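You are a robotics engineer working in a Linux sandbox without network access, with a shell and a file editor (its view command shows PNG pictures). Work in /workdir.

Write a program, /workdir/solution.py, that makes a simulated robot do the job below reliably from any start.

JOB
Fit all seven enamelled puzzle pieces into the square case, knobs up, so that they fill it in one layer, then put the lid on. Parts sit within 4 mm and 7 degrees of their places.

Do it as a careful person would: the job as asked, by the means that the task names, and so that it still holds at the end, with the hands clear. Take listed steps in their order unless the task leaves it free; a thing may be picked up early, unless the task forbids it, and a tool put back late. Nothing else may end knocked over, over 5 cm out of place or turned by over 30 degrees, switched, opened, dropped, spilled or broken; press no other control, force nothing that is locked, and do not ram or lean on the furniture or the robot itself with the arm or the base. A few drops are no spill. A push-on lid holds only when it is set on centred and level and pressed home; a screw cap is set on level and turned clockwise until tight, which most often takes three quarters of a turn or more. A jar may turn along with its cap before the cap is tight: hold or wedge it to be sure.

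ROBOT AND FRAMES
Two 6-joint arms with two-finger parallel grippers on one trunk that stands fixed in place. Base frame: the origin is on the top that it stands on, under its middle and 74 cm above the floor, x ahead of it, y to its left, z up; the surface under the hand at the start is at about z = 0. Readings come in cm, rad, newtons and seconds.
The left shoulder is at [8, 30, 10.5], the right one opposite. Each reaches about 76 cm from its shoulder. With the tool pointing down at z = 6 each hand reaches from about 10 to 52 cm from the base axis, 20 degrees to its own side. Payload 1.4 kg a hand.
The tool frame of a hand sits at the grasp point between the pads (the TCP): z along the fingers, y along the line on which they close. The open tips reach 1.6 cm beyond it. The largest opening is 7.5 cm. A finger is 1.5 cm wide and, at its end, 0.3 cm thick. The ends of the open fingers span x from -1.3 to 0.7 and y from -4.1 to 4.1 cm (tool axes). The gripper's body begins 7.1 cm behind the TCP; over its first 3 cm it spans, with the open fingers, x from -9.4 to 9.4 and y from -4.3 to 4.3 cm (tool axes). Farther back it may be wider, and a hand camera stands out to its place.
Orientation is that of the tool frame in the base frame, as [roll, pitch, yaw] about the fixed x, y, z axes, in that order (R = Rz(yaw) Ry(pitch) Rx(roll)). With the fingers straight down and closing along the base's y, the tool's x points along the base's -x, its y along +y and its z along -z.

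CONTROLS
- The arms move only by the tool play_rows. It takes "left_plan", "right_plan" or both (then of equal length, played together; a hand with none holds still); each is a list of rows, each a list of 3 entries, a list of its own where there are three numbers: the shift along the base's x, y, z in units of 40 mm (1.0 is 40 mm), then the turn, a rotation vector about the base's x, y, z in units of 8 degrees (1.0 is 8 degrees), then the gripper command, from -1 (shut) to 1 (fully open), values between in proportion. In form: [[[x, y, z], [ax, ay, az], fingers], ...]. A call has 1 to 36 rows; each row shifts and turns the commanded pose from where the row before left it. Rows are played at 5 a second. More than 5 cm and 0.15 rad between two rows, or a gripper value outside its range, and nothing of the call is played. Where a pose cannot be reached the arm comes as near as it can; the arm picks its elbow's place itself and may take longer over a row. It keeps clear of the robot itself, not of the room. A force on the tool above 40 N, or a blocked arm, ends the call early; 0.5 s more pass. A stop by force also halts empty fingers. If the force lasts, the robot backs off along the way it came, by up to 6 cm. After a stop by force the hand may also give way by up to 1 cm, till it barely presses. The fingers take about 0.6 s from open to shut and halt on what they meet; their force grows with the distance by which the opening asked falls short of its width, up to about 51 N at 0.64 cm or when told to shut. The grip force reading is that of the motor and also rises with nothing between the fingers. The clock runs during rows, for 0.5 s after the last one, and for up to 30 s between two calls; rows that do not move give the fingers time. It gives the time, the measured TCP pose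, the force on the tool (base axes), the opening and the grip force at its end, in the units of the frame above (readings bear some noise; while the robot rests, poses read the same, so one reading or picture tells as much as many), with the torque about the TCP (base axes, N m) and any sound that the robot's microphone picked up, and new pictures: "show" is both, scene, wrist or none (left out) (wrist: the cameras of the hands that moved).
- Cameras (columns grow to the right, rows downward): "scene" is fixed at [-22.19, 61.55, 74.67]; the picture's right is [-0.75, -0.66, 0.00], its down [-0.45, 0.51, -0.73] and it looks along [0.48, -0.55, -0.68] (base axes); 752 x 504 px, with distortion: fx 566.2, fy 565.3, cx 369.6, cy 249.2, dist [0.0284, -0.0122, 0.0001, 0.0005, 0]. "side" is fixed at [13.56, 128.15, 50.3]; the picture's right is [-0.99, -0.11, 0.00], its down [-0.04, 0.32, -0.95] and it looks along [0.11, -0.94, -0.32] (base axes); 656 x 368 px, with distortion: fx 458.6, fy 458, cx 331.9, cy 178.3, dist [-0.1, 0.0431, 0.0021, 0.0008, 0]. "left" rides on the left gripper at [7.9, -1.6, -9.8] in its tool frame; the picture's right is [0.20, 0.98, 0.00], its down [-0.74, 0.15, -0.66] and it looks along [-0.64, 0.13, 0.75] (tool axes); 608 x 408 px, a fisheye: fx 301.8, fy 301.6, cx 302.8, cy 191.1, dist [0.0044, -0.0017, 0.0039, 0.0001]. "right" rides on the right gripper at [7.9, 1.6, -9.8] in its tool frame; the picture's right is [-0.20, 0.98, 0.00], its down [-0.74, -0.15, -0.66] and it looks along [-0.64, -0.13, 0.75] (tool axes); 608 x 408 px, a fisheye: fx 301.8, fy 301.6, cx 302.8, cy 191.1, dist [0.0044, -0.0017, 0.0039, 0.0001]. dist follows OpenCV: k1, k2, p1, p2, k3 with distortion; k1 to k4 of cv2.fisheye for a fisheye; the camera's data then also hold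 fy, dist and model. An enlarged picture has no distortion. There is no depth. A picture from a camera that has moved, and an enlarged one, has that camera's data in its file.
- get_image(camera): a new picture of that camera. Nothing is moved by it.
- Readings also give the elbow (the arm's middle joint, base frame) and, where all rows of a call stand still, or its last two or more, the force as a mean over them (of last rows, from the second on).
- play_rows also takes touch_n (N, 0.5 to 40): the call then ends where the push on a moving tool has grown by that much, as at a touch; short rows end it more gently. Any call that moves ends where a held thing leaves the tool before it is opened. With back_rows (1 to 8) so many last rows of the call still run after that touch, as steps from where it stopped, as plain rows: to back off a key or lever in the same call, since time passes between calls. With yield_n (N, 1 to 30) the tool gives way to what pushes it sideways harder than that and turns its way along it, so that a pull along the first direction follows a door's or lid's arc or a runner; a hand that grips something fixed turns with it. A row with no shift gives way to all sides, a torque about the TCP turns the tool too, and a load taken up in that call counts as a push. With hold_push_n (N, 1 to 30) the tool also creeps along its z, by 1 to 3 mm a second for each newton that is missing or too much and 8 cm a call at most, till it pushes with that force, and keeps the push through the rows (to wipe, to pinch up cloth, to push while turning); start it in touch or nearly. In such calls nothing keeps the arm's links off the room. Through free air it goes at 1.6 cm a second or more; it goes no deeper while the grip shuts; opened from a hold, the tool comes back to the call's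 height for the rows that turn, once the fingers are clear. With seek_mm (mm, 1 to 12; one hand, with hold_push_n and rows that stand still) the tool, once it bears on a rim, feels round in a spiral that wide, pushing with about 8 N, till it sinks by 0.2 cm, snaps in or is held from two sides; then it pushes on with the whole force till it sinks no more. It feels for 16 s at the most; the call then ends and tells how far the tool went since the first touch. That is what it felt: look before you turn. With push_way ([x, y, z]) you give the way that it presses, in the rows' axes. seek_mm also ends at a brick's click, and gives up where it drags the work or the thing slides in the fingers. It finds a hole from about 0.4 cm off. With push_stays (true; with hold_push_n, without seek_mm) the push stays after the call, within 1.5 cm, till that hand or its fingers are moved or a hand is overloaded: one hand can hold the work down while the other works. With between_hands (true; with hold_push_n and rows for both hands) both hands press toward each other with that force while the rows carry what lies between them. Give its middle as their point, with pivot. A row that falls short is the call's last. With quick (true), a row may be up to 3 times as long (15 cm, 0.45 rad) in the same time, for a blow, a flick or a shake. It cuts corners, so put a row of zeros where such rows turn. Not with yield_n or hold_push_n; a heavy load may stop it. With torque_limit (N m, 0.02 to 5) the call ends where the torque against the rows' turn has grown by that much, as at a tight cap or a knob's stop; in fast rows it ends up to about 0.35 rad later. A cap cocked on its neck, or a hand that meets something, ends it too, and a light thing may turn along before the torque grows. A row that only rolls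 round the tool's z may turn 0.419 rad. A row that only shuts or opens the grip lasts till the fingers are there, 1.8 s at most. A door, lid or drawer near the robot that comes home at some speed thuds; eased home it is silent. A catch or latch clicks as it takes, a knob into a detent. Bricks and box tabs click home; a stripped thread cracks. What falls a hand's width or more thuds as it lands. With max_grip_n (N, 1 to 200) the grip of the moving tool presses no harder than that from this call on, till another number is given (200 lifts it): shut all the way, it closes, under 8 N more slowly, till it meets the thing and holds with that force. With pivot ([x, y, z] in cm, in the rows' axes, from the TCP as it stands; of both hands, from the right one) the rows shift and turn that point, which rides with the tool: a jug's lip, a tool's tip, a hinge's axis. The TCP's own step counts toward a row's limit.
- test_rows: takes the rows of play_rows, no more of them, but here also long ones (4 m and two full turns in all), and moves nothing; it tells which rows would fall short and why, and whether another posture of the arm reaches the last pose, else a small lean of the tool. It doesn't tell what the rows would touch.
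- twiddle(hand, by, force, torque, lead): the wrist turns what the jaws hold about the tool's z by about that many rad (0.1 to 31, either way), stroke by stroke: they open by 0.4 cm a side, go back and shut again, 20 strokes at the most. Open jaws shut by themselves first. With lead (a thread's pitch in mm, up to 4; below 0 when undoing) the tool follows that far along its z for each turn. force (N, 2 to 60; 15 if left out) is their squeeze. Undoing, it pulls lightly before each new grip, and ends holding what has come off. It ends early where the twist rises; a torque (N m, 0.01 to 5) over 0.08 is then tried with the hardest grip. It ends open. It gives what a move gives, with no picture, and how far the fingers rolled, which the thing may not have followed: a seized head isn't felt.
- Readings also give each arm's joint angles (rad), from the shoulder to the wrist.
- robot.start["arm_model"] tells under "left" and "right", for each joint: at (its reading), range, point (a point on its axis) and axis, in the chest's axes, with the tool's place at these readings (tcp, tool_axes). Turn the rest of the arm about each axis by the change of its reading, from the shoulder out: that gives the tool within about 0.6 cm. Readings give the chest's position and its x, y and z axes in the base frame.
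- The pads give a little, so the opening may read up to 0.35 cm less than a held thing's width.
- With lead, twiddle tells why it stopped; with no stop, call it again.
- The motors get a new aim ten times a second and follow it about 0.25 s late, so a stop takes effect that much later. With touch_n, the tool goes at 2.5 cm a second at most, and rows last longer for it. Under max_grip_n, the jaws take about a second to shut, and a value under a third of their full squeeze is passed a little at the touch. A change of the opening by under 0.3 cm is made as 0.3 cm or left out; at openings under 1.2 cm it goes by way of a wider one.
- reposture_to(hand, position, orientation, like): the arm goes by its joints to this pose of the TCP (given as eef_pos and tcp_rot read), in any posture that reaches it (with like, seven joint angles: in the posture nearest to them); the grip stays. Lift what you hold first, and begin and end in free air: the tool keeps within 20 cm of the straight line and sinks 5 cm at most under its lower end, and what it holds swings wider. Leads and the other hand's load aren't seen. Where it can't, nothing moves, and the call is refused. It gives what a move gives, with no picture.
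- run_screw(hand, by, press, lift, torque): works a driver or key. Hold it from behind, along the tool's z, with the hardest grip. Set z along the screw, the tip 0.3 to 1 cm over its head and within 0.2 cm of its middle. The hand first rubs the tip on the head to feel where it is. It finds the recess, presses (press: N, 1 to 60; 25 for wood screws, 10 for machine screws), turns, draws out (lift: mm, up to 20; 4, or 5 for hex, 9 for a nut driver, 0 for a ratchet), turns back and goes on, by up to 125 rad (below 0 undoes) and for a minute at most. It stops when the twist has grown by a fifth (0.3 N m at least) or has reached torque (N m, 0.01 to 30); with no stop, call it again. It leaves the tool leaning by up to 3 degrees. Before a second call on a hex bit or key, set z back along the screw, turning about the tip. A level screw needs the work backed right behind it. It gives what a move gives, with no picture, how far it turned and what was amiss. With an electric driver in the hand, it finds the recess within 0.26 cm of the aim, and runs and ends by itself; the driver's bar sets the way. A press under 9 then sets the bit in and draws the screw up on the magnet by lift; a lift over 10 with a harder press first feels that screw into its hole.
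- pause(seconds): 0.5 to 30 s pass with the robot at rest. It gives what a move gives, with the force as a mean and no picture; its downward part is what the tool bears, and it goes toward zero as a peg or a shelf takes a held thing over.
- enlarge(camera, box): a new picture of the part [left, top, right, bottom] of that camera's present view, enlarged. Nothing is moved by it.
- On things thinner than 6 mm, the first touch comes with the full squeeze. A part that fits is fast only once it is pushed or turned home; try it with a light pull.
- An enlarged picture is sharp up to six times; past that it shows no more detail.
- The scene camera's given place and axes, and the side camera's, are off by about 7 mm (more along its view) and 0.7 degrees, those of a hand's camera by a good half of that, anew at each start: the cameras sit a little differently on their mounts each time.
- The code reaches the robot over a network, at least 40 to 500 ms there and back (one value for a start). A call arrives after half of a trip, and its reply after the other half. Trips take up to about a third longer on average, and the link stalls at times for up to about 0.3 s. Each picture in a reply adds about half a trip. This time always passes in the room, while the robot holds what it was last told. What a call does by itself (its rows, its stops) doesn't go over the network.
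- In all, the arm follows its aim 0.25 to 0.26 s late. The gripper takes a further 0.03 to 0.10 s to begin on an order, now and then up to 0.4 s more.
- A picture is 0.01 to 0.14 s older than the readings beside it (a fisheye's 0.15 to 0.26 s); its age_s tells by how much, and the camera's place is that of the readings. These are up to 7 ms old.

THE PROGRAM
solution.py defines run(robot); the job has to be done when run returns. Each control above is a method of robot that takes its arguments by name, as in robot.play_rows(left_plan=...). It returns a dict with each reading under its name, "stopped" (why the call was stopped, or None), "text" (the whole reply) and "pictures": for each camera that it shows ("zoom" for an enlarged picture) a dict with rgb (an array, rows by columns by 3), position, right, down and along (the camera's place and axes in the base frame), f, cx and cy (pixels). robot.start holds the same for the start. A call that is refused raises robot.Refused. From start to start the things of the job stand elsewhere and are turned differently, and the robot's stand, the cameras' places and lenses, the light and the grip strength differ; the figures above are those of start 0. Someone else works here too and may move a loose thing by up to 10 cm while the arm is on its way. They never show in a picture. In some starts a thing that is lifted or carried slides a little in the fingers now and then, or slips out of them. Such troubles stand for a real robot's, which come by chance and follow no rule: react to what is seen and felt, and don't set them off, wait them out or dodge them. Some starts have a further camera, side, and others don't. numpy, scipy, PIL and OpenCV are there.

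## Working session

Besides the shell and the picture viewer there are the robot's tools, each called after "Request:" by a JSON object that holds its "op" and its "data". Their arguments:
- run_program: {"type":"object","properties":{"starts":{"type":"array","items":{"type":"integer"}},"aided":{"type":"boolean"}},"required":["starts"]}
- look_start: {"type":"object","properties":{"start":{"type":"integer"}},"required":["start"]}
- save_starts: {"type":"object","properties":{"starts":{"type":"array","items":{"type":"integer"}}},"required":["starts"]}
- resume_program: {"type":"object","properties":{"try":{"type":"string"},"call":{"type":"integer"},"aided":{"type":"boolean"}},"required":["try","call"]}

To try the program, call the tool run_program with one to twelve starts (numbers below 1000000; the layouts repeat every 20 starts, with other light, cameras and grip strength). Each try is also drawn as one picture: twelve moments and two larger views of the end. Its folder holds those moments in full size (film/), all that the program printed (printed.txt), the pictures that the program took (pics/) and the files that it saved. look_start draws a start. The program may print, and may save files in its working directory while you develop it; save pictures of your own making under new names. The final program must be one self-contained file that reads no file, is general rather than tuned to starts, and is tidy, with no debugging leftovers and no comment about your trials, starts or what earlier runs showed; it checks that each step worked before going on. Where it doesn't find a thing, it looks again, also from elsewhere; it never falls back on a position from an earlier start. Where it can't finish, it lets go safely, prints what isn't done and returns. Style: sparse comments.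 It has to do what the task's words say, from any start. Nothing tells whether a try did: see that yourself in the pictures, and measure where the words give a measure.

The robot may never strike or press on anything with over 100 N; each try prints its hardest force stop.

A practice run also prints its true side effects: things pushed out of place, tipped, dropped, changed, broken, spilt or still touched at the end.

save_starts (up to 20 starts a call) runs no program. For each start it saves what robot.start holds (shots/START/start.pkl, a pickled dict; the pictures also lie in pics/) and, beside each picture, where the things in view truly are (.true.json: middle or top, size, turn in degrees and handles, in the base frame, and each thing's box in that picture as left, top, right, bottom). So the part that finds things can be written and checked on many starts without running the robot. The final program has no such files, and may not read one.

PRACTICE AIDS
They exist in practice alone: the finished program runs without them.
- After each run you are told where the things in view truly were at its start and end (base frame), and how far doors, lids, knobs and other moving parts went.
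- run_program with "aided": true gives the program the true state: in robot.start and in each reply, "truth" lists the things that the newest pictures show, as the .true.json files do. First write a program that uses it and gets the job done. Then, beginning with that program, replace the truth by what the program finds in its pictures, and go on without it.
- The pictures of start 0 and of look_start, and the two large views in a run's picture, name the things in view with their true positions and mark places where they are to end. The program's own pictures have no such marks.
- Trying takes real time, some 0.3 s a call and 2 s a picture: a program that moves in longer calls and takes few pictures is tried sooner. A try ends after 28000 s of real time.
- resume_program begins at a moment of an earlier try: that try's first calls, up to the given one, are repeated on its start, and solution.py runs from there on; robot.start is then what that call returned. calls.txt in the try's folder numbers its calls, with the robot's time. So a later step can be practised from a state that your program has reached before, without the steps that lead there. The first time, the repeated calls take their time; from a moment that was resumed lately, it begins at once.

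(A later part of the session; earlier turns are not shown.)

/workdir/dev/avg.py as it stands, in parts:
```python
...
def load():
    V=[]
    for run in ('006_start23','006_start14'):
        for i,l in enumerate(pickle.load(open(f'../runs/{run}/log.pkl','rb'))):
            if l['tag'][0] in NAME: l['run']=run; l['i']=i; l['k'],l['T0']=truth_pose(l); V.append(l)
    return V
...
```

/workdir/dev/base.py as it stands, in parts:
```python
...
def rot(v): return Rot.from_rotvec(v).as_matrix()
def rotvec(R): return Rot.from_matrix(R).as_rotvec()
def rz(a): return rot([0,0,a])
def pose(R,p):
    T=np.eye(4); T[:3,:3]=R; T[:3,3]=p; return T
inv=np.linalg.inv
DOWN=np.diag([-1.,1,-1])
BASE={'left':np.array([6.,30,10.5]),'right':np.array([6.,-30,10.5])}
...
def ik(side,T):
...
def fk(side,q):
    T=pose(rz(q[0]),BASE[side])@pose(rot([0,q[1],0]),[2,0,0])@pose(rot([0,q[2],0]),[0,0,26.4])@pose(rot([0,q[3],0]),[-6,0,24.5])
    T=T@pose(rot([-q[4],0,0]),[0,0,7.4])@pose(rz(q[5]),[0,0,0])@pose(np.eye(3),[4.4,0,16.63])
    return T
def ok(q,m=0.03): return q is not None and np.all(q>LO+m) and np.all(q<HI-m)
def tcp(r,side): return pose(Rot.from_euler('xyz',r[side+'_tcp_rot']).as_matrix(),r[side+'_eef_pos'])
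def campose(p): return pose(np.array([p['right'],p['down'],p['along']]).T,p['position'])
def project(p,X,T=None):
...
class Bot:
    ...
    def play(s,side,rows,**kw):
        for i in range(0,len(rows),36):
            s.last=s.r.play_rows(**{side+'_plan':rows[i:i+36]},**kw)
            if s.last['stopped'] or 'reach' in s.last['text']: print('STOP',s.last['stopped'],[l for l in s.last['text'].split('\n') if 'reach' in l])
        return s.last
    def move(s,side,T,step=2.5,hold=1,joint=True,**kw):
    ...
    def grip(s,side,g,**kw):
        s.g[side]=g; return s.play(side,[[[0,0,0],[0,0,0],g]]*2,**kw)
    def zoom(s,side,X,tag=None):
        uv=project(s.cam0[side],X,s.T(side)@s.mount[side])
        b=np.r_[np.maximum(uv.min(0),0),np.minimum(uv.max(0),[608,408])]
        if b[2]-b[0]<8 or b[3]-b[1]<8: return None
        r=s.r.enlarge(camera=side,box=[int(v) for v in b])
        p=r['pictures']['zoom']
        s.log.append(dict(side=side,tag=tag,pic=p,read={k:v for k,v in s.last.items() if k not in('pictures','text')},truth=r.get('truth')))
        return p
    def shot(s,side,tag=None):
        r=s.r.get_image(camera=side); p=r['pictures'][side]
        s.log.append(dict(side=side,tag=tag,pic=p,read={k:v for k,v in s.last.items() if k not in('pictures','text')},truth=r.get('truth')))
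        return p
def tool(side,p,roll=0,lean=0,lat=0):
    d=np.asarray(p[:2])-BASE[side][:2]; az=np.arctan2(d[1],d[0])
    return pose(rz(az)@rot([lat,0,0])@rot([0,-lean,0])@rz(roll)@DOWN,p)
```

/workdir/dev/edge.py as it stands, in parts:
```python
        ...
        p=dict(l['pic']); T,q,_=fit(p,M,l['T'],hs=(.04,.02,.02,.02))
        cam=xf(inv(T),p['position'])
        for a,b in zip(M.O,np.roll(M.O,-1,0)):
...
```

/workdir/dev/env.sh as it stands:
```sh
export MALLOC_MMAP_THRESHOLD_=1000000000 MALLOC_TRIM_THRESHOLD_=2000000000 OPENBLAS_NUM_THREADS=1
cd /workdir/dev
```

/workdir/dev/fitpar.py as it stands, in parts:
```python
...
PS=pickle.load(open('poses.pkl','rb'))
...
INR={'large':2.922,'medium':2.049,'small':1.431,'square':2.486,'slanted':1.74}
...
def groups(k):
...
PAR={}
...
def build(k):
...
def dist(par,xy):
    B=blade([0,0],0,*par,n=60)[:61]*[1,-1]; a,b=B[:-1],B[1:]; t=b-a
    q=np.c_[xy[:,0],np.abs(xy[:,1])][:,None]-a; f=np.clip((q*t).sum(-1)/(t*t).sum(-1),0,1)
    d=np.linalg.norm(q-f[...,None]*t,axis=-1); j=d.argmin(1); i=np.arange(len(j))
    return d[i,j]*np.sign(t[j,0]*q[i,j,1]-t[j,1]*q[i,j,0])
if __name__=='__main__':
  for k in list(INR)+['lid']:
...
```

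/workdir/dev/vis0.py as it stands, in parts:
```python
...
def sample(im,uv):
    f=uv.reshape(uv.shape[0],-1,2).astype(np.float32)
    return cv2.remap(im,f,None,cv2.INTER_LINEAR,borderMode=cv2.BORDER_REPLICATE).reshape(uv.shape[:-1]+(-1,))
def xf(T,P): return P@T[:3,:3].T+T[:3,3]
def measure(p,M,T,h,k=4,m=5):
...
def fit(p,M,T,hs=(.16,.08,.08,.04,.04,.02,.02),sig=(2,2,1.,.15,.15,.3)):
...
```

View /tmp/a.jpg

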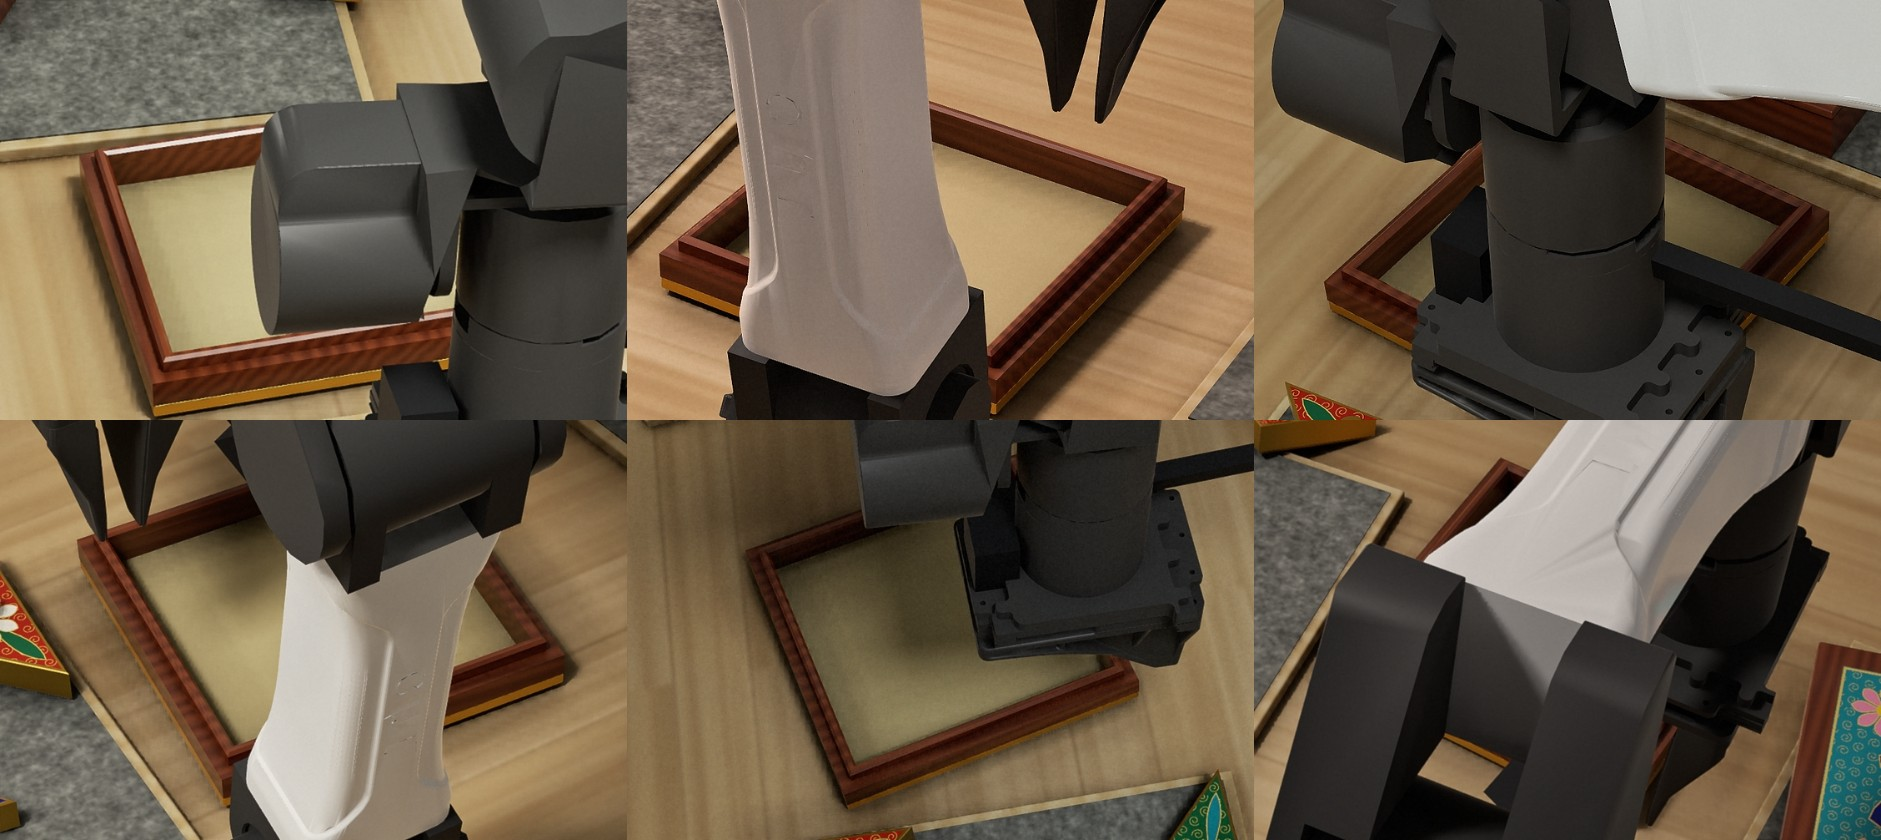

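```bash
. /workdir/dev/env.sh; cat > fitpar2.py <<'EOF'
from fitpar import *
PAR.update(pickle.load(open('par.pkl','rb')))
SC={'large':.9834,'medium':.9739,'small':.9705,'slanted':.9769,'square':.982,'lid':.9926}
ALL={}
for k in SC:
    M=build(k); pts={g:[] for g in groups(k)}; cols={}
    for l in [l for l in V if l['k']==k][:12]:
        p=dict(l['pic']); T,q,_=fit(p,M,l['T'],hs=(.04,.02,.02,.02))
        if q<.5: continue
        d,w,vis,b=measure(p,M,T,.02); Q=(M.P+M.N*d[:,None])[:,:2]
        for q,j in zip(Q[w>.5],M.J[w>.5]):
            if M.tags[j]: g,c,a,s=M.tags[j]; pts[g].append((q-c)@rz(a)[:2,:2]*SC[k])
        if k=='lid' and 0: print(np.median(d[(M.J==1)&(w>.3)]))
    for g in pts: ALL[k,g]=np.array(pts[g])[::max(1,len(pts[g])//600)]
    if k=='lid':
        p=dict(l['pic'])
for kind in ('petal','leaf'):
    keys=[key for key in ALL if key[1].startswith('leaf')==(kind=='leaf')]
    x0=np.r_[1.9 if kind=='petal' else 1.55,.8,np.ravel([np.array(PAR[key][1:3])*groups(key[0])[key[1]][0][2]*SC[key[0]] for key in keys])]
    R=least_squares(lambda x:np.concatenate([dist([0,x[2+2*i],x[3+2*i],x[0],x[1]],ALL[key]) for i,key in enumerate(keys)]),x0,loss='soft_l1',f_scale=.01)
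    print(kind,R.x[:2].round(3),np.median(np.abs(R.fun)).round(4))
    for i,key in enumerate(keys):
        s=groups(key[0])[key[1]][0][2]; a,b=R.x[2+2*i:4+2*i]; print('  ',key,round(a,3),round(b,3),'w/L',round(b/a,3),'L/s',round(a/s,3),'w/inr',round(b/INR.get(key[0],1),3))
im=cv2.imread('tex_lid.png')[...,::-1].astype(int); c=im.shape[0]//2
pr=np.median(im[500:1200,150:220],0); print([(round((875-150-i)/100*.9926,2),*map(int,pr[i])) for i in range(14,46,2)])
yel=(im[...,0]>1.1*im[...,1])&(im[...,1]>3*im[...,2])&(im[...,1]>90); n,lab,st,ce=cv2.connectedComponentsWithStats(yel.astype(np.uint8))
print([((ce[i]-875)/100*.9926).round(3).tolist()+[round((st[i,4]/np.pi)**.5/100,3)] for i in range(1,n) if 2000<st[i,4]<8000])
EOF
time python3 fitpar2.py
cat > casefit.py <<'EOF'
from avg import *
from scipy.optimize import least_squares
def edges(G,cam,n=24):
    ro,zb,zs,rl,zt,ri,zf=G
    sec=np.array([(ro,zb),(ro,zs),(rl,zt),(ri,zt),(ri,zf)]); out=[]
    for k in range(4):
        nx=np.array([np.cos(k*np.pi/2),np.sin(k*np.pi/2),0]); t=np.array([-nx[1],nx[0],0])
        ang=np.arctan2(sec[:,0]-cam@nx,cam[2]-sec[:,1])
        for j,sg in((ang[:3].argmax(),1),(3+ang[3:].argmin(),-1)):
            r,z=sec[j]
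            for s in np.linspace(-r+.4,r-.4,n):
                P=nx*r+t*s+[0,0,z]
                if j==4 and np.abs((P+(cam-P)*(zt-z)/(cam[2]-z))[:2]).max()>ri-.0 and np.abs((P+(cam-P)*(zt-z)/(cam[2]-z))@t)>ri-.3: continue
                N=np.cross(t,cam-P); N*=sg/np.linalg.norm(N); out.append((P,N,t,j,k,s))
    return [np.array(a) for a in zip(*out)]
def cmeasure(p,G,T,h,k=4,m=3):
    cam=xf(inv(T),p['position']); P,N,Tn,J,K,S=edges(G,cam)
    sg=round(np.sqrt(max((h*p['f']/np.linalg.norm(cam)*.7)**2-.5,.01)),1)
    if ('b',sg) not in p: p['b',sg]=cv2.GaussianBlur(p['rgb'].astype(np.float32),(0,0),sg)
    a=np.arange(-m-k,m+k+1)*h
    uv=project(p,xf(T,P[:,None,None]+N[:,None,None]*a[None,:,None,None]+Tn[:,None,None]*np.linspace(-.25,.25,5)[None,None,:,None]))
    I=sample(p['b',sg],uv).mean(2); W=np.lib.stride_tricks.sliding_window_view(I,2*m+1,axis=1)
    A,B=W[...,:m-1].mean(-1),W[...,m+2:].mean(-1)
    red=lambda c:(c[...,0]+4)/(c[...,1]+4)
    gate=np.clip((red(A)-1.45)/.3,0,1)*np.clip((red(A)/red(B)-1.1)/.15,0,1)*np.clip((B[...,1]-A[...,1])/15,0,1)
    g=(W[...,m+1]-W[...,m-1]).sum(-1)
    j=np.clip((g*gate).argmax(1),1,2*k-1); i=np.arange(len(j)); a,b,c=g[i,j-1],g[i,j],g[i,j+1]
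    d=(j-k+np.clip(.5*(a-c)/np.minimum(a-2*b+c,-1e-6),-1,1))*h
    c0=uv[:,m+k,2]; H,Wd=p['rgb'].shape[:2]
    w=gate[i,j]*(b>=np.maximum(a,c))*(c0[:,0]>3)*(c0[:,1]>3)*(c0[:,0]<Wd-4)*(c0[:,1]<H-4)
    ray=xf(T,P+N*d[:,None])-p['position']; n=np.cross(ray,Tn@T[:3,:3].T); n/=np.linalg.norm(n,axis=1,keepdims=True)
    return P,n,w,J,K,S
def cfit(p,G,T,hs=(.4,.3,.2,.1,.1,.05,.05,.03)):
    C=p['position']; T0=T
    for h in hs:
        P,n,w,J_,K,S=cmeasure(p,G,T,h)
        for it in range(4):
            r=((xf(T,P)-C)*n).sum(1); no=n@T[:3,:3]; J=np.c_[no,np.cross(P,no)]
            ww=w/(1+(r/(h*2))**2)**2/(2*h)**2
            D=inv(T0)@T; e=np.r_[D[:3,3],rotvec(D[:3,:3])]; Pi=1/np.array([2,2,1,.08,.08,.1])**2
            x=-np.linalg.solve(J.T@(J*ww[:,None])+np.diag(Pi),J.T@(ww*r)+Pi*e); T=T@pose(rot(x[3:]),x[:3])
    return T,(P,n,w,J_,K,S,r)
if __name__=='__main__':
    V=[l for l in load() if l['k']=='case' and 'dist' not in l['pic']]
    G=np.array([8.35,.55,2.2,7.8,2.8,7.35,.7])
    for l in V: l['T']=l['T0']
    for it in range(4):
        D=[]
        for l in V:
            p=dict(l['pic']); l['T'],m=cfit(p,G,l['T'],*([] if it==0 else [(.1,.05,.03)]))
            l['q']=(m[2]*(np.abs(m[6])<.06)).sum()
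            if l['q']>70: D.append((l,m))
        def res(x):
            ro,zb,zs,rl,zt,ri,zf=x; sec=np.array([(ro,zb),(ro,zs),(rl,zt),(ri,zt),(ri,zf)]); out=[[(ro-8.35)*100,(zt-2.8)*100]]
            for l,(P,n,w,J,K,S,r) in D:
                nx=np.c_[np.cos(K*np.pi/2),np.sin(K*np.pi/2),0*K]; Q=nx*sec[J,:1]+np.c_[-nx[:,1]*S,nx[:,0]*S,sec[J,1]]
                T=l['T']; rr=((xf(T,Q)-l['pic']['position'])*n).sum(1); no=n@T[:3,:3]; ww=np.sqrt(w)/(1+(r/(.1 if it<2 else .04))**2)
                A=np.c_[no,np.cross(P,no)]*ww[:,None]; b=rr*ww; out.append(b-A@np.linalg.lstsq(A,b,rcond=None)[0])
            return np.concatenate(out)
        G=least_squares(res,G).x; print(len(D),G.round(3),[round(float(np.median(np.abs(np.concatenate([m[6][(m[3]==j)&(m[2]>.5)] for l,m in D])))),4) for j in range(5)],np.bincount(np.concatenate([m[3][m[2]>.5] for l,m in D])))
    print([int(l['q']) for l in V])
    pickle.dump({(l['run'],l['i']):(l['T'],l['q']) for l in V},open('caseposes.pkl','wb'))
EOF
time python3 casefit.py
```

```text
petal [1.933 0.787] 0.004
   ('large', 'petal') 2.625 0.578 w/L 0.22 L/s 0.898 w/inr 0.198
   ('medium', 'petal') 1.757 0.372 w/L 0.212 L/s 0.858 w/inr 0.181
   ('small', 'petal') 1.132 0.238 w/L 0.21 L/s 0.791 w/inr 0.166
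   ('slanted', 'petal') 1.45 0.303 w/L 0.209 L/s 0.833 w/inr 0.174
   ('square', 'petal') 2.171 0.455 w/L 0.21 L/s 0.873 w/inr 0.183
   ('lid', 'blue') 4.954 1.048 w/L 0.212 L/s 4.954 w/inr 1.048
   ('lid', 'white') 3.978 0.852 w/L 0.214 L/s 3.978 w/inr 0.852
   ('lid', 'red') 2.577 0.544 w/L 0.211 L/s 2.577 w/inr 0.544
   ('lid', 'pink') 1.608 0.341 w/L 0.212 L/s 1.608 w/inr 0.341
leaf [1.594 0.803] 0.0035
   ('large', 'leafL') 5.606 0.551 w/L 0.098 L/s 0.734 w/inr 0.188
   ('large', 'leafS') 2.994 0.611 w/L 0.204 L/s 0.725 w/inr 0.209
   ('medium', 'leafL') 3.96 0.398 w/L 0.101 L/s 0.74 w/inr 0.194
   ('medium', 'leafS') 2.142 0.398 w/L 0.186 L/s 0.739 w/inr 0.194
   ('small', 'leafL') 2.795 0.285 w/L 0.102 L/s 0.747 w/inr 0.199
   ('small', 'leafS') 1.508 0.289 w/L 0.192 L/s 0.745 w/inr 0.202
   ('slanted', 'leafS') 1.831 0.355 w/L 0.194 L/s 0.737 w/inr 0.204
   ('slanted', 'leafL') 4.087 0.351 w/L 0.086 L/s 0.738 w/inr 0.201
   ('square', 'leafS') 2.565 0.476 w/L 0.185 L/s 0.73 w/inr 0.191
[(7.06, 68, 34, 22), (7.04, 61, 34, 22), (7.02, 56, 37, 25), (7.0, 56, 48, 33), (6.98, 67, 66, 47), (6.96, 94, 95, 64), (6.94, 130, 125, 81), (6.92, 155, 143, 86), (6.9, 163, 144, 80), (6.88, 163, 143, 78), (6.86, 159, 145, 85), (6.84, 135, 135, 85), (6.82, 90, 107, 73), (6.8, 50, 84, 65), (6.78, 31, 80, 72), (6.76, 27, 85, 84)]
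[[-4.692, -4.692, np.float64(0.355)], [4.69, -4.691, np.float64(0.34)], [-4.7, 4.695, np.float64(0.327)], [4.695, 4.693, np.float64(0.328)]]
44 [8.35  0.743 2.266 7.829 2.8   7.359 0.851] [0.0048, 0.0136, 0.0323, 0.0096, 0.0154] [ 570 1183  266  696 1499]
51 [8.35  0.859 2.3   7.792 2.8   7.358 0.917] [0.0092, 0.0083, 0.0565, 0.0085, 0.0121] [ 759 1276  726  970 1848]
58 [8.35  0.92  2.255 7.736 2.8   7.339 0.918] [0.0097, 0.011, 0.0144, 0.0055, 0.0093] [ 898 1705  602 1102 2026]
59 [8.35  0.945 2.233 7.712 2.8   7.33  0.914] [0.0086, 0.009, 0.005, 0.0049, 0.0064] [ 905 1732  636 1127 2101]
[124, 107, 93, 86, 83, 118, 94, 135, 87, 92, 122, 95, 85, 79, 102, 115, 93, 85, 88, 91, 123, 132, 61, 126, 96, 76, 82, 120, 121, 84, 90, 67, 89, 130, 92, 101, 113, 125, 119, 122, 103, 112, 117, 109, 89, 96, 119, 120, 89, 89, 71, 89, 120, 89, 55, 57, 97, 94, 119, 116, 55, 80, 77, 123]
real	0m13.861s
user	0m12.772s
sys	0m1.077s

real	0m19.445s
user	0m19.231s
sys	0m0.204s
```

```bash
. /workdir/dev/env.sh; sed -i 's/G=np.array(\[8.35,.55,2.2,7.8,2.8,7.35,.7\])/G=np.array([8.35,.95,2.22,7.7,2.8,7.33,.91])/' casefit.py; python3 casefit.py; python3 - <<'EOF'
from casefit import *
CP=pickle.load(open('caseposes.pkl','rb'))
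V=[l for l in load() if l['k']=='case' and 'dist' not in l['pic']]
ims=[]
for l in (V[0],V[40]):
    T,q=CP[l['run'],l['i']]; p=l['pic']; im=cv2.resize((255*(p['rgb']/255)**.6).astype(np.uint8),None,fx=1.5,fy=1.5,interpolation=cv2.INTER_CUBIC)
    for r,z,c in ((8.35,0,(255,0,0)),(8.35,.95,(0,255,0)),(8.35,2.22,(0,255,255)),(7.7,2.22,(255,0,255)),(7.7,2.8,(255,255,0)),(7.33,2.8,(255,255,255)),(7.33,.91,(0,0,255))):
        for k in range(4):
            P=np.c_[np.full(25,r),np.linspace(-r,r,25),np.full(25,z)]@rz(k*np.pi/2).T
            for uv in (project(p,xf(T,P))+.5)*1.5-.5: cv2.circle(im,tuple(np.round(uv).astype(int)),1,c,-1)
    ims.append(im[150:850])
cv2.imwrite('/tmp/a.jpg',np.hstack(ims)[...,::-1],[1,92])
EOF
```

```text
58 [8.35  0.972 2.212 7.682 2.8   7.326 0.904] [0.0069, 0.008, 0.0037, 0.0042, 0.0047] [ 818 1670  697 1091 2120]
59 [8.35  0.982 2.205 7.674 2.8   7.325 0.898] [0.0078, 0.0076, 0.0041, 0.0043, 0.0048] [ 850 1714  679 1145 2131]
60 [8.35  0.983 2.202 7.679 2.8   7.319 0.906] [0.0082, 0.0077, 0.0042, 0.0049, 0.0048] [ 856 1751  685 1172 2151]
60 [8.35  0.989 2.204 7.686 2.8   7.312 0.916] [0.0071, 0.0071, 0.0038, 0.0041, 0.0045] [ 836 1702  715 1165 2148]
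[125, 105, 95, 92, 78, 113, 104, 137, 85, 90, 123, 98, 79, 85, 105, 114, 94, 84, 88, 88, 120, 135, 71, 126, 96, 84, 80, 116, 117, 82, 90, 73, 65, 133, 92, 104, 120, 116, 117, 122, 106, 111, 118, 109, 84, 97, 116, 120, 92, 86, 49, 96, 118, 90, 126, 59, 86, 96, 115, 114, 61, 82, 70, 125]
```

View /tmp/a.jpg

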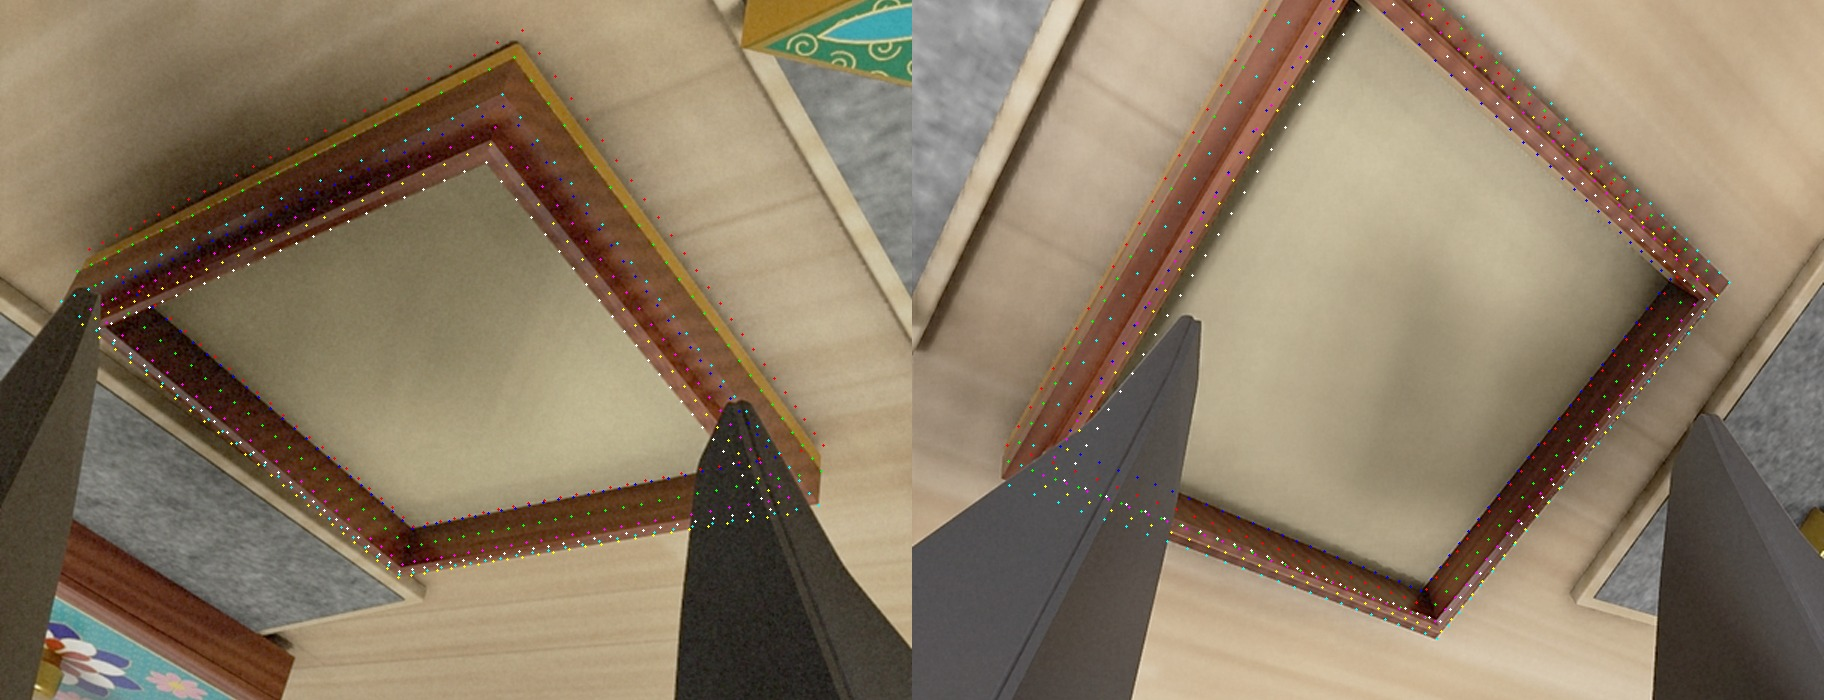

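```bash
. /workdir/dev/env.sh; cat > kin.py <<'EOF'
import fitpar
from fitpar import *
import casefit
PAR.update(pickle.load(open('par.pkl','rb')))
M=build('lid'); CP=pickle.load(open('caseposes.pkl','rb'))
OBS=[]
for l in load():
    if 'dist' in l['pic']: continue
    p=l['pic']; C=campose(p)
    if l['k']=='case':
        T,q=CP[l['run'],l['i']]
        if q<80: continue
        X=inv(C)@T
    elif l['k']=='lid':
        T,q,_=fit(dict(p),M,PS[l['run'],l['i']],hs=(.04,.02,.02)); X=inv(C)@T; X[:3,3]*=.9926
    else: continue
    OBS.append(dict(run=l['run'],side=l['side'],k=l['k'],X=X,C=C,T0=l['T0'],tcp=tcp(l['read'],l['side']),i=l['i']))
pickle.dump(OBS,open('obs.pkl','wb'))
EOF
python3 kin.py; cat > kin2.py <<'EOF'
from vis0 import *
from scipy.optimize import least_squares
np.set_printoptions(precision=2,suppress=True,linewidth=200)
OBS=pickle.load(open('obs.pkl','rb'))
def vec(D): return np.r_[D[:3,3],np.degrees(rotvec(D[:3,:3]))]
def se3(x): return pose(rot(np.radians(x[3:6])),x[:3])
if __name__=='__main__':
 for run in ('006_start23','006_start14'):
  for side in BASE:
    O=[o for o in OBS if o['run']==run and o['side']==side]
    for o in O: o['q']=ik(side,o['tcp']); o['m']=inv(o['tcp'])@o['C']
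    print(run,side,len(O),'mount spread',np.std([vec(inv(O[0]['m'])@o['m']) for o in O],0))
    E=np.array([vec(inv(o['tcp'])@o['T0']@inv(o['X'])@inv(o['m'])) for o in O]); print(' raw err in tool frame mean',E.mean(0),'std',E.std(0))
    def res(x,mode):
        out=[]
        for o in O:
            dq=np.radians(x[:6])*(mode>0)
            C=fk(side,o['q']+dq)@se3(x[6:12])@o['m']
            a=x[12:16] if o['k']=='case' else x[16:20]
            D=inv(o['T0']@se3([a[0],a[1],a[3],0,0,a[2]]))@C@o['X']; out.append(vec(D)*[1,1,1,.3,.3,.3])
        return np.r_[np.ravel(out),x[:12]*.003,x[12:20]*[2,2,.2,2,2,2,.2,.3]]
    for mode in (0,1):
        R=least_squares(res,np.zeros(20),args=(mode,),loss='soft_l1',f_scale=.1); r=R.fun[:len(O)*6].reshape(-1,6)/[1,1,1,.3,.3,.3]
        print('  ',mode,R.x[:6],R.x[6:12],R.x[12:],'rms',r.std(0))
EOF
python3 kin2.py
```

```text
006_start23 left 14 mount spread [0.05 0.02 0.02 0.04 0.05 0.04]
 raw err in tool frame mean [ 0.69 -0.13  0.17  0.83 -0.69 -1.01] std [0.26 0.32 0.16 0.63 1.15 0.2 ]
   0 [0. 0. 0. 0. 0. 0.] [ 0.4   0.05  0.26  0.82 -0.81 -1.8 ] [0.1  0.62 0.89 0.01 0.   0.   0.   0.  ] rms [0.16 0.12 0.17 0.44 0.77 0.24]
   1 [ 0.84 -0.51  1.72 -1.03 -1.94 -0.15] [ 0.49 -0.06 -0.23 -0.39 -0.89 -0.14] [0.06 0.03 0.12 0.   0.   0.   0.   0.  ] rms [0.11 0.07 0.1  0.18 0.28 0.19]
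006_start23 right 30 mount spread [0.06 0.03 0.02 0.05 0.04 0.03]
 raw err in tool frame mean [ 0.02 -0.16 -0.01 -0.08  1.45 -0.08] std [0.3  0.33 0.59 1.7  1.36 0.35]
   0 [0. 0. 0. 0. 0. 0.] [-0.31 -0.01  0.08  0.01  1.58 -0.35] [-1.09  0.31  0.59  0.04  0.36 -0.16  0.13  0.17] rms [0.25 0.22 0.37 1.46 1.51 0.36]
   1 [-1.08  0.56 -0.3   1.69  0.71 -0.47] [ 0.   -0.02 -0.03 -0.12  0.04 -0.48] [-0.1  -0.05  0.08  0.01 -0.58 -0.36 -0.36  0.08] rms [0.27 0.1  0.32 0.59 0.95 0.32]
006_start14 left 15 mount spread [0.04 0.03 0.03 0.05 0.05 0.04]
 raw err in tool frame mean [-0.98 -1.11  0.18 -1.21 -1.6  -2.76] std [0.55 0.54 0.32 1.92 1.98 0.57]
   0 [0. 0. 0. 0. 0. 0.] [-0.25 -0.76  0.14 -1.09 -2.31 -2.58] [ 0.01  1.12 -0.2   0.02  0.    0.    0.    0.  ] rms [0.28 0.26 0.22 1.28 1.74 0.6 ]
   1 [-1.84 -1.25  2.54 -4.04  1.42 -1.35] [-0.69 -0.47 -0.16 -0.32 -0.14 -1.31] [ 0.04 -0.13 -1.83  0.    0.    0.    0.    0.  ] rms [0.21 0.16 0.24 0.59 0.31 0.26]
006_start14 right 28 mount spread [0.03 0.04 0.04 0.04 0.06 0.04]
 raw err in tool frame mean [-0.26 -0.69 -0.06  1.2   1.14 -1.77] std [0.56 0.42 0.77 2.35 2.25 0.38]
   0 [0. 0. 0. 0. 0. 0.] [-0.35 -0.17 -0.15  1.54  0.61 -2.69] [-0.72  1.65  0.92  0.   -0.22  0.55  1.17  0.53] rms [0.35 0.36 0.28 1.75 1.41 0.24]
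   1 [ 0.1   0.73 -0.05  2.19 -1.35 -0.67] [-0.17 -0.24 -0.28 -0.14 -0.16 -0.65] [-0.94  0.13 -0.27  0.    0.34 -0.74 -0.11  0.12] rms [0.16 0.33 0.37 1.25 0.36 0.15]
```

```bash
. /workdir/dev/env.sh; cat > kin3.py <<'EOF'
from kin2 import *
def grav(side,q):
    def U(q):
        T=fk(side,q); w=T[:3,3]-4.4*T[:3,0]-12*T[:3,2]
        e=10.5+26.4*np.cos(q[1]); j4=e+25.2*np.cos(q[1]+q[2]-.24)
        return 1.0*w[2]+0.6*j4+1.2*e
    return np.array([(U(q+d)-U(q-d))/2e-4 for d in np.eye(6)*1e-4])/50
ALL={}
for run in ('006_start23','006_start14'):
    L=pickle.load(open(f'../runs/{run}/log.pkl','rb')); prev={}
    for i,l in enumerate(L):
        if 'dist' in l['pic']: continue
        q=ik(l['side'],tcp(l['read'],l['side'])); ALL[run,i]=np.tanh((q-prev.get(l['side'],q))/.02); prev[l['side']]=q
for run in ('006_start23','006_start14'):
  for side in BASE:
    O=[o for o in OBS if o['run']==run and o['side']==side]
    for o in O: o['m']=inv(o['tcp'])@o['C']
    m=O[0]['m']
    for o in O: o['q']=ik(side,o['C']@inv(m)); o['g']=grav(side,o['q']); o['s']=ALL[run,o['i']]
    qm=np.mean([o['q'] for o in O],0); gm=np.mean([o['g'] for o in O],0)
    def res(x,mode):
        out=[]
        for o in O:
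            dq=np.radians(x[:6]+x[20:26]*(o['g']-gm)*('g' in mode)+x[26:32]*o['s']*('b' in mode)+x[32:38]*(o['q']-qm)*('s' in mode))
            C=fk(side,o['q']+dq)@se3(x[6:12])@m
            a=x[12:16] if o['k']=='case' else x[16:20]
            D=inv(o['T0']@se3([a[0],a[1],a[3],0,0,a[2]]))@C@o['X']; out.append(vec(D)*[1,1,1,.3,.3,.3])
        return np.r_[np.ravel(out),x[:12]*.003,x[12:20]*[2,2,.2,2,2,2,.2,.3],x[20:]*.003]
    print(run,side)
    for mode in ('','b','g','bg','bgs'):
        R=least_squares(res,np.zeros(38),args=(mode,),loss='cauchy',f_scale=.1); r=R.fun[:len(O)*6].reshape(-1,6)/[1,1,1,.3,.3,.3]
        print('  %-4s'%mode,'mad',1.48*np.median(np.abs(r),0),*([R.x[:6],'g',R.x[20:26],'b',R.x[26:32],'s',R.x[32:]] if mode=='bgs' else []))
EOF
time python3 kin3.py
```

```text
006_start23 left
       mad [0.05 0.05 0.06 0.21 0.22 0.17]
  b    mad [0.03 0.05 0.05 0.15 0.24 0.11]
  g    mad [0.07 0.08 0.07 0.13 0.3  0.16]
  bg   mad [0.03 0.04 0.06 0.14 0.19 0.09]
  bgs  mad [0.03 0.03 0.06 0.12 0.19 0.07] [ 0.59 -0.78  1.47 -0.6  -1.63 -0.29] g [ 0.   -1.7  -1.47 -9.58  1.73 -0.  ] b [-0.17  0.02  0.03 -0.   -0.07  0.07] s [ 0.59 -2.21 -0.96  0.42 -0.78 -0.08]
006_start23 right
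       mad [0.09 0.05 0.04 0.3  0.47 0.17]
  b    mad [0.07 0.05 0.03 0.26 0.43 0.06]
  g    mad [0.06 0.06 0.02 0.21 0.35 0.18]
  bg   mad [0.04 0.05 0.03 0.29 0.39 0.08]
  bgs  mad [0.05 0.06 0.04 0.26 0.37 0.09] [-0.92  0.38  0.01  1.43  0.87 -0.45] g [-0.    0.12 -1.5  -3.63 -0.14  0.  ] b [-0.12  0.01 -0.01 -0.08 -0.05 -0.02] s [-0.95  0.43  0.56  1.46 -0.81 -0.11]
006_start14 left
       mad [0.06 0.08 0.05 0.27 0.28 0.25]
  b    mad [0.04 0.04 0.07 0.21 0.29 0.13]
  g    mad [0.08 0.08 0.05 0.28 0.26 0.23]
  bg   mad [0.03 0.04 0.07 0.13 0.23 0.12]
  bgs  mad [0.04 0.02 0.04 0.15 0.23 0.16] [ 0.18 -0.03  1.1  -3.89  1.6  -1.27] g [ 0.    1.16 -4.3  -1.53  0.35  0.  ] b [-0.07 -0.03 -0.01  0.06 -0.   -0.  ] s [-0.97  1.2  -0.67  0.15 -0.54 -0.1 ]
006_start14 right
       mad [0.13 0.05 0.04 0.29 0.32 0.17]
  b    mad [0.06 0.04 0.04 0.23 0.32 0.07]
  g    mad [0.08 0.05 0.05 0.19 0.31 0.17]
  bg   mad [0.04 0.04 0.03 0.2  0.29 0.06]
  bgs  mad [0.04 0.05 0.03 0.23 0.31 0.07] [ 0.52  0.37  0.97  1.51 -1.18 -0.6 ] g [-0.    2.33 -3.46  1.85  1.04 -0.  ] b [-0.13 -0.06 -0.02  0.02 -0.06 -0.  ] s [-0.28  3.41  0.4   0.17  1.01 -0.04]
real	1m47.020s
user	1m46.679s
sys	0m0.312s
```

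```bash
. /workdir/dev/env.sh; cat > exp3.py <<'EOF'

def run(robot):
    b=Bot(robot); rng=np.random.default_rng(0)
    b.g={'left':-.6,'right':-.6}
    def look_at(side,eye,target,up):
        z=np.subtract(target,eye); z=z/np.linalg.norm(z); x=np.cross(z,up); x/=np.linalg.norm(x)
        return pose(np.c_[x,np.cross(z,x),z],eye)@inv(b.mount[side])
    b.move('right',pose(rz(np.pi/2)@DOWN@rot([0,.35,0]),[32,-14,13]),step=4)
    for yaw in (0,-np.pi/2):
        b.move('left',pose(rz(yaw)@DOWN,[26,6,9]),step=4,hold=3)
        c=b.T('left')[:3,3]
        b.zoom('right',[c+[dx,0,dz] for dx in(-6,6) for dz in(-3,9)],tag=('hand',b.T('left')))
    b.move('right',pose(DOWN,[35,-30,12]),step=4)
    for side in BASE:
        for g in (1,-.6):
            b.grip(side,g); b.shot(side,tag=('fingers',g))
            T=b.T(side); b.zoom(side,[T[:3,3]+T[:3,1]*s*(5 if g>0 else 2)+T[:3,2]*z for s in(-1,1) for z in(0,2)],tag=('tips',g))
    S=[]
    for gain,hold in ((1,0),(.6,0),(1,2),(.6,2)):
      for k in range(4):
        T=tool('left',[rng.uniform(28,40),rng.uniform(0,10),9],rng.uniform(-1.5,1.5),.15)
        if not ok(ik('left',T)): continue
        b.move('left',T,step=3); E=[]
        for it in range(10):
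            A=b.T('left'); d=T[:3,3]-A[:3,3]; w=rotvec(T[:3,:3]@A[:3,:3].T)
            E.append(np.r_[d,np.degrees(w)])
            b.play('left',[[(d*gain/4).tolist(),(np.degrees(w)*gain/8).tolist(),-.6]]+[[[0,0,0],[0,0,0],-.6]]*hold)
        E=np.array(E); S.append((gain,hold,E))
        print(gain,hold,np.round(np.linalg.norm(E[:,:2],axis=1)*10,1),np.round(E[1:].std(0),2))
    pickle.dump(b.log,open('log.pkl','wb'))
EOF
cat base.py exp3.py > ../solution.py
```

```text
(no output)
```

Request:
{"op": "run_program", "data": {"starts": [43], "aided": true}}

```text
start 43: the program ran to its end; ended at 273 s after 194 calls; force stops 0; side effects: none; picture: runs/008_start43/film.png
truly, at the start (base frame, cm): square case middle [32.1, -1.8, 1.4], turned -88.0 degrees; large triangle middle [37.8, 24.5, 2.6], turned 38.0 degrees; large triangle middle [27.4, 40.8, 2.3], turned 151.0 degrees; medium triangle middle [45.1, 14.8, 2.6], turned 0.0 degrees; square block middle [46.2, 35.6, 2.6], turned -134.0 degrees; slanted block middle [25.5, 16.7, 2.6], turned -86.0 degrees; small triangle middle [22.4, -22.0, 2.6], turned 77.0 degrees; small triangle middle [23.2, -39.9, 2.6], turned -163.0 degrees; enamelled lid middle [41.3, -32.2, 3.5], turned 7.0 degrees; puzzle board middle [36.5, 24.9, 0.5], turned -88.0 degrees; lid board middle [33.1, -27.5, 0.5], turned -83.0 degrees
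truly, at the end (base frame, cm): square case middle [32.1, -1.8, 1.4], turned -88.0 degrees; large triangle middle [37.8, 24.5, 2.6], turned 38.0 degrees; large triangle middle [27.4, 40.8, 2.3], turned 151.0 degrees; medium triangle middle [45.1, 14.8, 2.6], turned 0.0 degrees; square block middle [46.2, 35.6, 2.6], turned -134.0 degrees; slanted block middle [25.5, 16.7, 2.6], turned -86.0 degrees; small triangle middle [22.4, -22.0, 2.6], turned 77.0 degrees; small triangle middle [23.2, -39.9, 2.6], turned -163.0 degrees; enamelled lid middle [41.3, -32.2, 3.5], turned 7.0 degrees; lid board middle [33.1, -27.5, 0.5], turned -83.0 degrees; puzzle board middle [36.5, 24.9, 0.5], turned -88.0 degrees
STOP None ['right hand out of reach, approached as far as the arm can: row 12 (row 12: joint 4 at its end (1 is at the shoulder); short by 1.3 cm and 0.122 rad)']
1 0 [2.5 1.  0.6 0.5 1.  0.5 1.1 0.8 0.8 0.3] [0.04 0.07 0.07 0.19 0.09 0.2 ]
1 0 [1.4 1.5 0.5 0.9 0.2 0.8 0.2 0.3 0.7 0.5] [0.04 0.06 0.05 0.14 0.18 0.21]
1 0 [0.6 0.6 0.6 0.4 0.4 0.9 0.5 0.7 0.4 0.6] [0.05 0.03 0.08 0.12 0.07 0.18]
1 0 [0.7 0.5 0.1 0.3 0.7 0.8 0.4 0.6 0.3 1.4] [0.04 0.05 0.08 0.19 0.06 0.17]
0.6 0 [0.5 0.8 0.9 0.8 1.4 0.7 1.  0.9 0.8 0.7] [0.07 0.05 0.12 0.15 0.22 0.1 ]
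0.6 0 [1.9 0.6 1.3 1.2 1.3 0.8 2.6 1.5 0.1 0.1] [0.08 0.1  0.07 0.15 0.19 0.12]
0.6 0 [1.  0.6 0.6 0.6 1.  0.5 0.7 0.7 0.4 0.1] [0.03 0.05 0.08 0.17 0.13 0.08]
0.6 0 [0.6 0.6 1.1 0.7 0.3 0.7 1.  1.  1.  0.9] [0.08 0.03 0.05 0.15 0.12 0.2 ]
1 2 [0.7 1.7 1.8 0.8 0.6 0.5 0.4 0.6 0.2 0.3] [0.07 0.05 0.04 0.08 0.17 0.13]
1 2 [2.8 1.2 0.9 0.3 0.3 1.  0.2 0.3 0.3 0.3] [0.05 0.03 0.07 0.16 0.14 0.06]
1 2 [0.6 0.3 0.3 0.4 1.3 0.9 0.7 0.7 0.1 0. ] [0.05 0.04 0.11 0.07 0.17 0.01]
1 2 [2.  1.3 0.4 0.2 0.7 0.7 0.5 0.2 0.2 1.2] [0.04 0.06 0.12 0.18 0.16 0.14]
0.6 2 [2.1 1.1 0.4 0.1 1.2 0.9 0.7 0.7 0.7 0.6] [0.07 0.03 0.14 0.21 0.14 0.16]
0.6 2 [0.8 1.4 1.  0.5 0.5 0.5 0.5 0.6 0.4 0.4] [0.03 0.06 0.   0.03 0.2  0.06]
0.6 2 [0.3 0.2 0.5 0.4 0.6 0.5 0.5 0.5 0.8 0.9] [0.04 0.04 0.05 0.1  0.19 0.12]
0.6 2 [1.3 0.8 0.5 0.7 0.4 0.4 0.4 0.3 0.3 0.9] [0.04 0.04 0.08 0.07 0.1  0.01]
```

```bash
. /workdir/dev/env.sh; python3 - <<'EOF'
from base import *
L=pickle.load(open('../runs/008_start43/log.pkl','rb'))
ims=[]
for l in L:
    if l['tag'][0]=='hand':
        im=(255*(l['pic']['rgb']/255)**.55).astype(np.uint8); T=l['tag'][1]
        ax=0 if not ims else 1
        for a in range(-6,7):
            for z in range(-8,3):
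                P=np.zeros(3);P[ax]=a;P[2]=z; uv=project(l['pic'],T[:3,:3]@P+T[:3,3]); cv2.circle(im,tuple(np.round(uv).astype(int)),3 if a==0 and z==0 else 1,(255,0,0),-1)
        ims.append(im)
ims+=[(255*(l['pic']['rgb']/255)**.55).astype(np.uint8) for l in L if l['tag'][0]=='tips']
cv2.imwrite('/tmp/a.jpg',np.vstack([np.hstack(ims[:3]),np.hstack(ims[3:6])])[...,::-1],[1,88])
EOF
```

```text
(no output)
```

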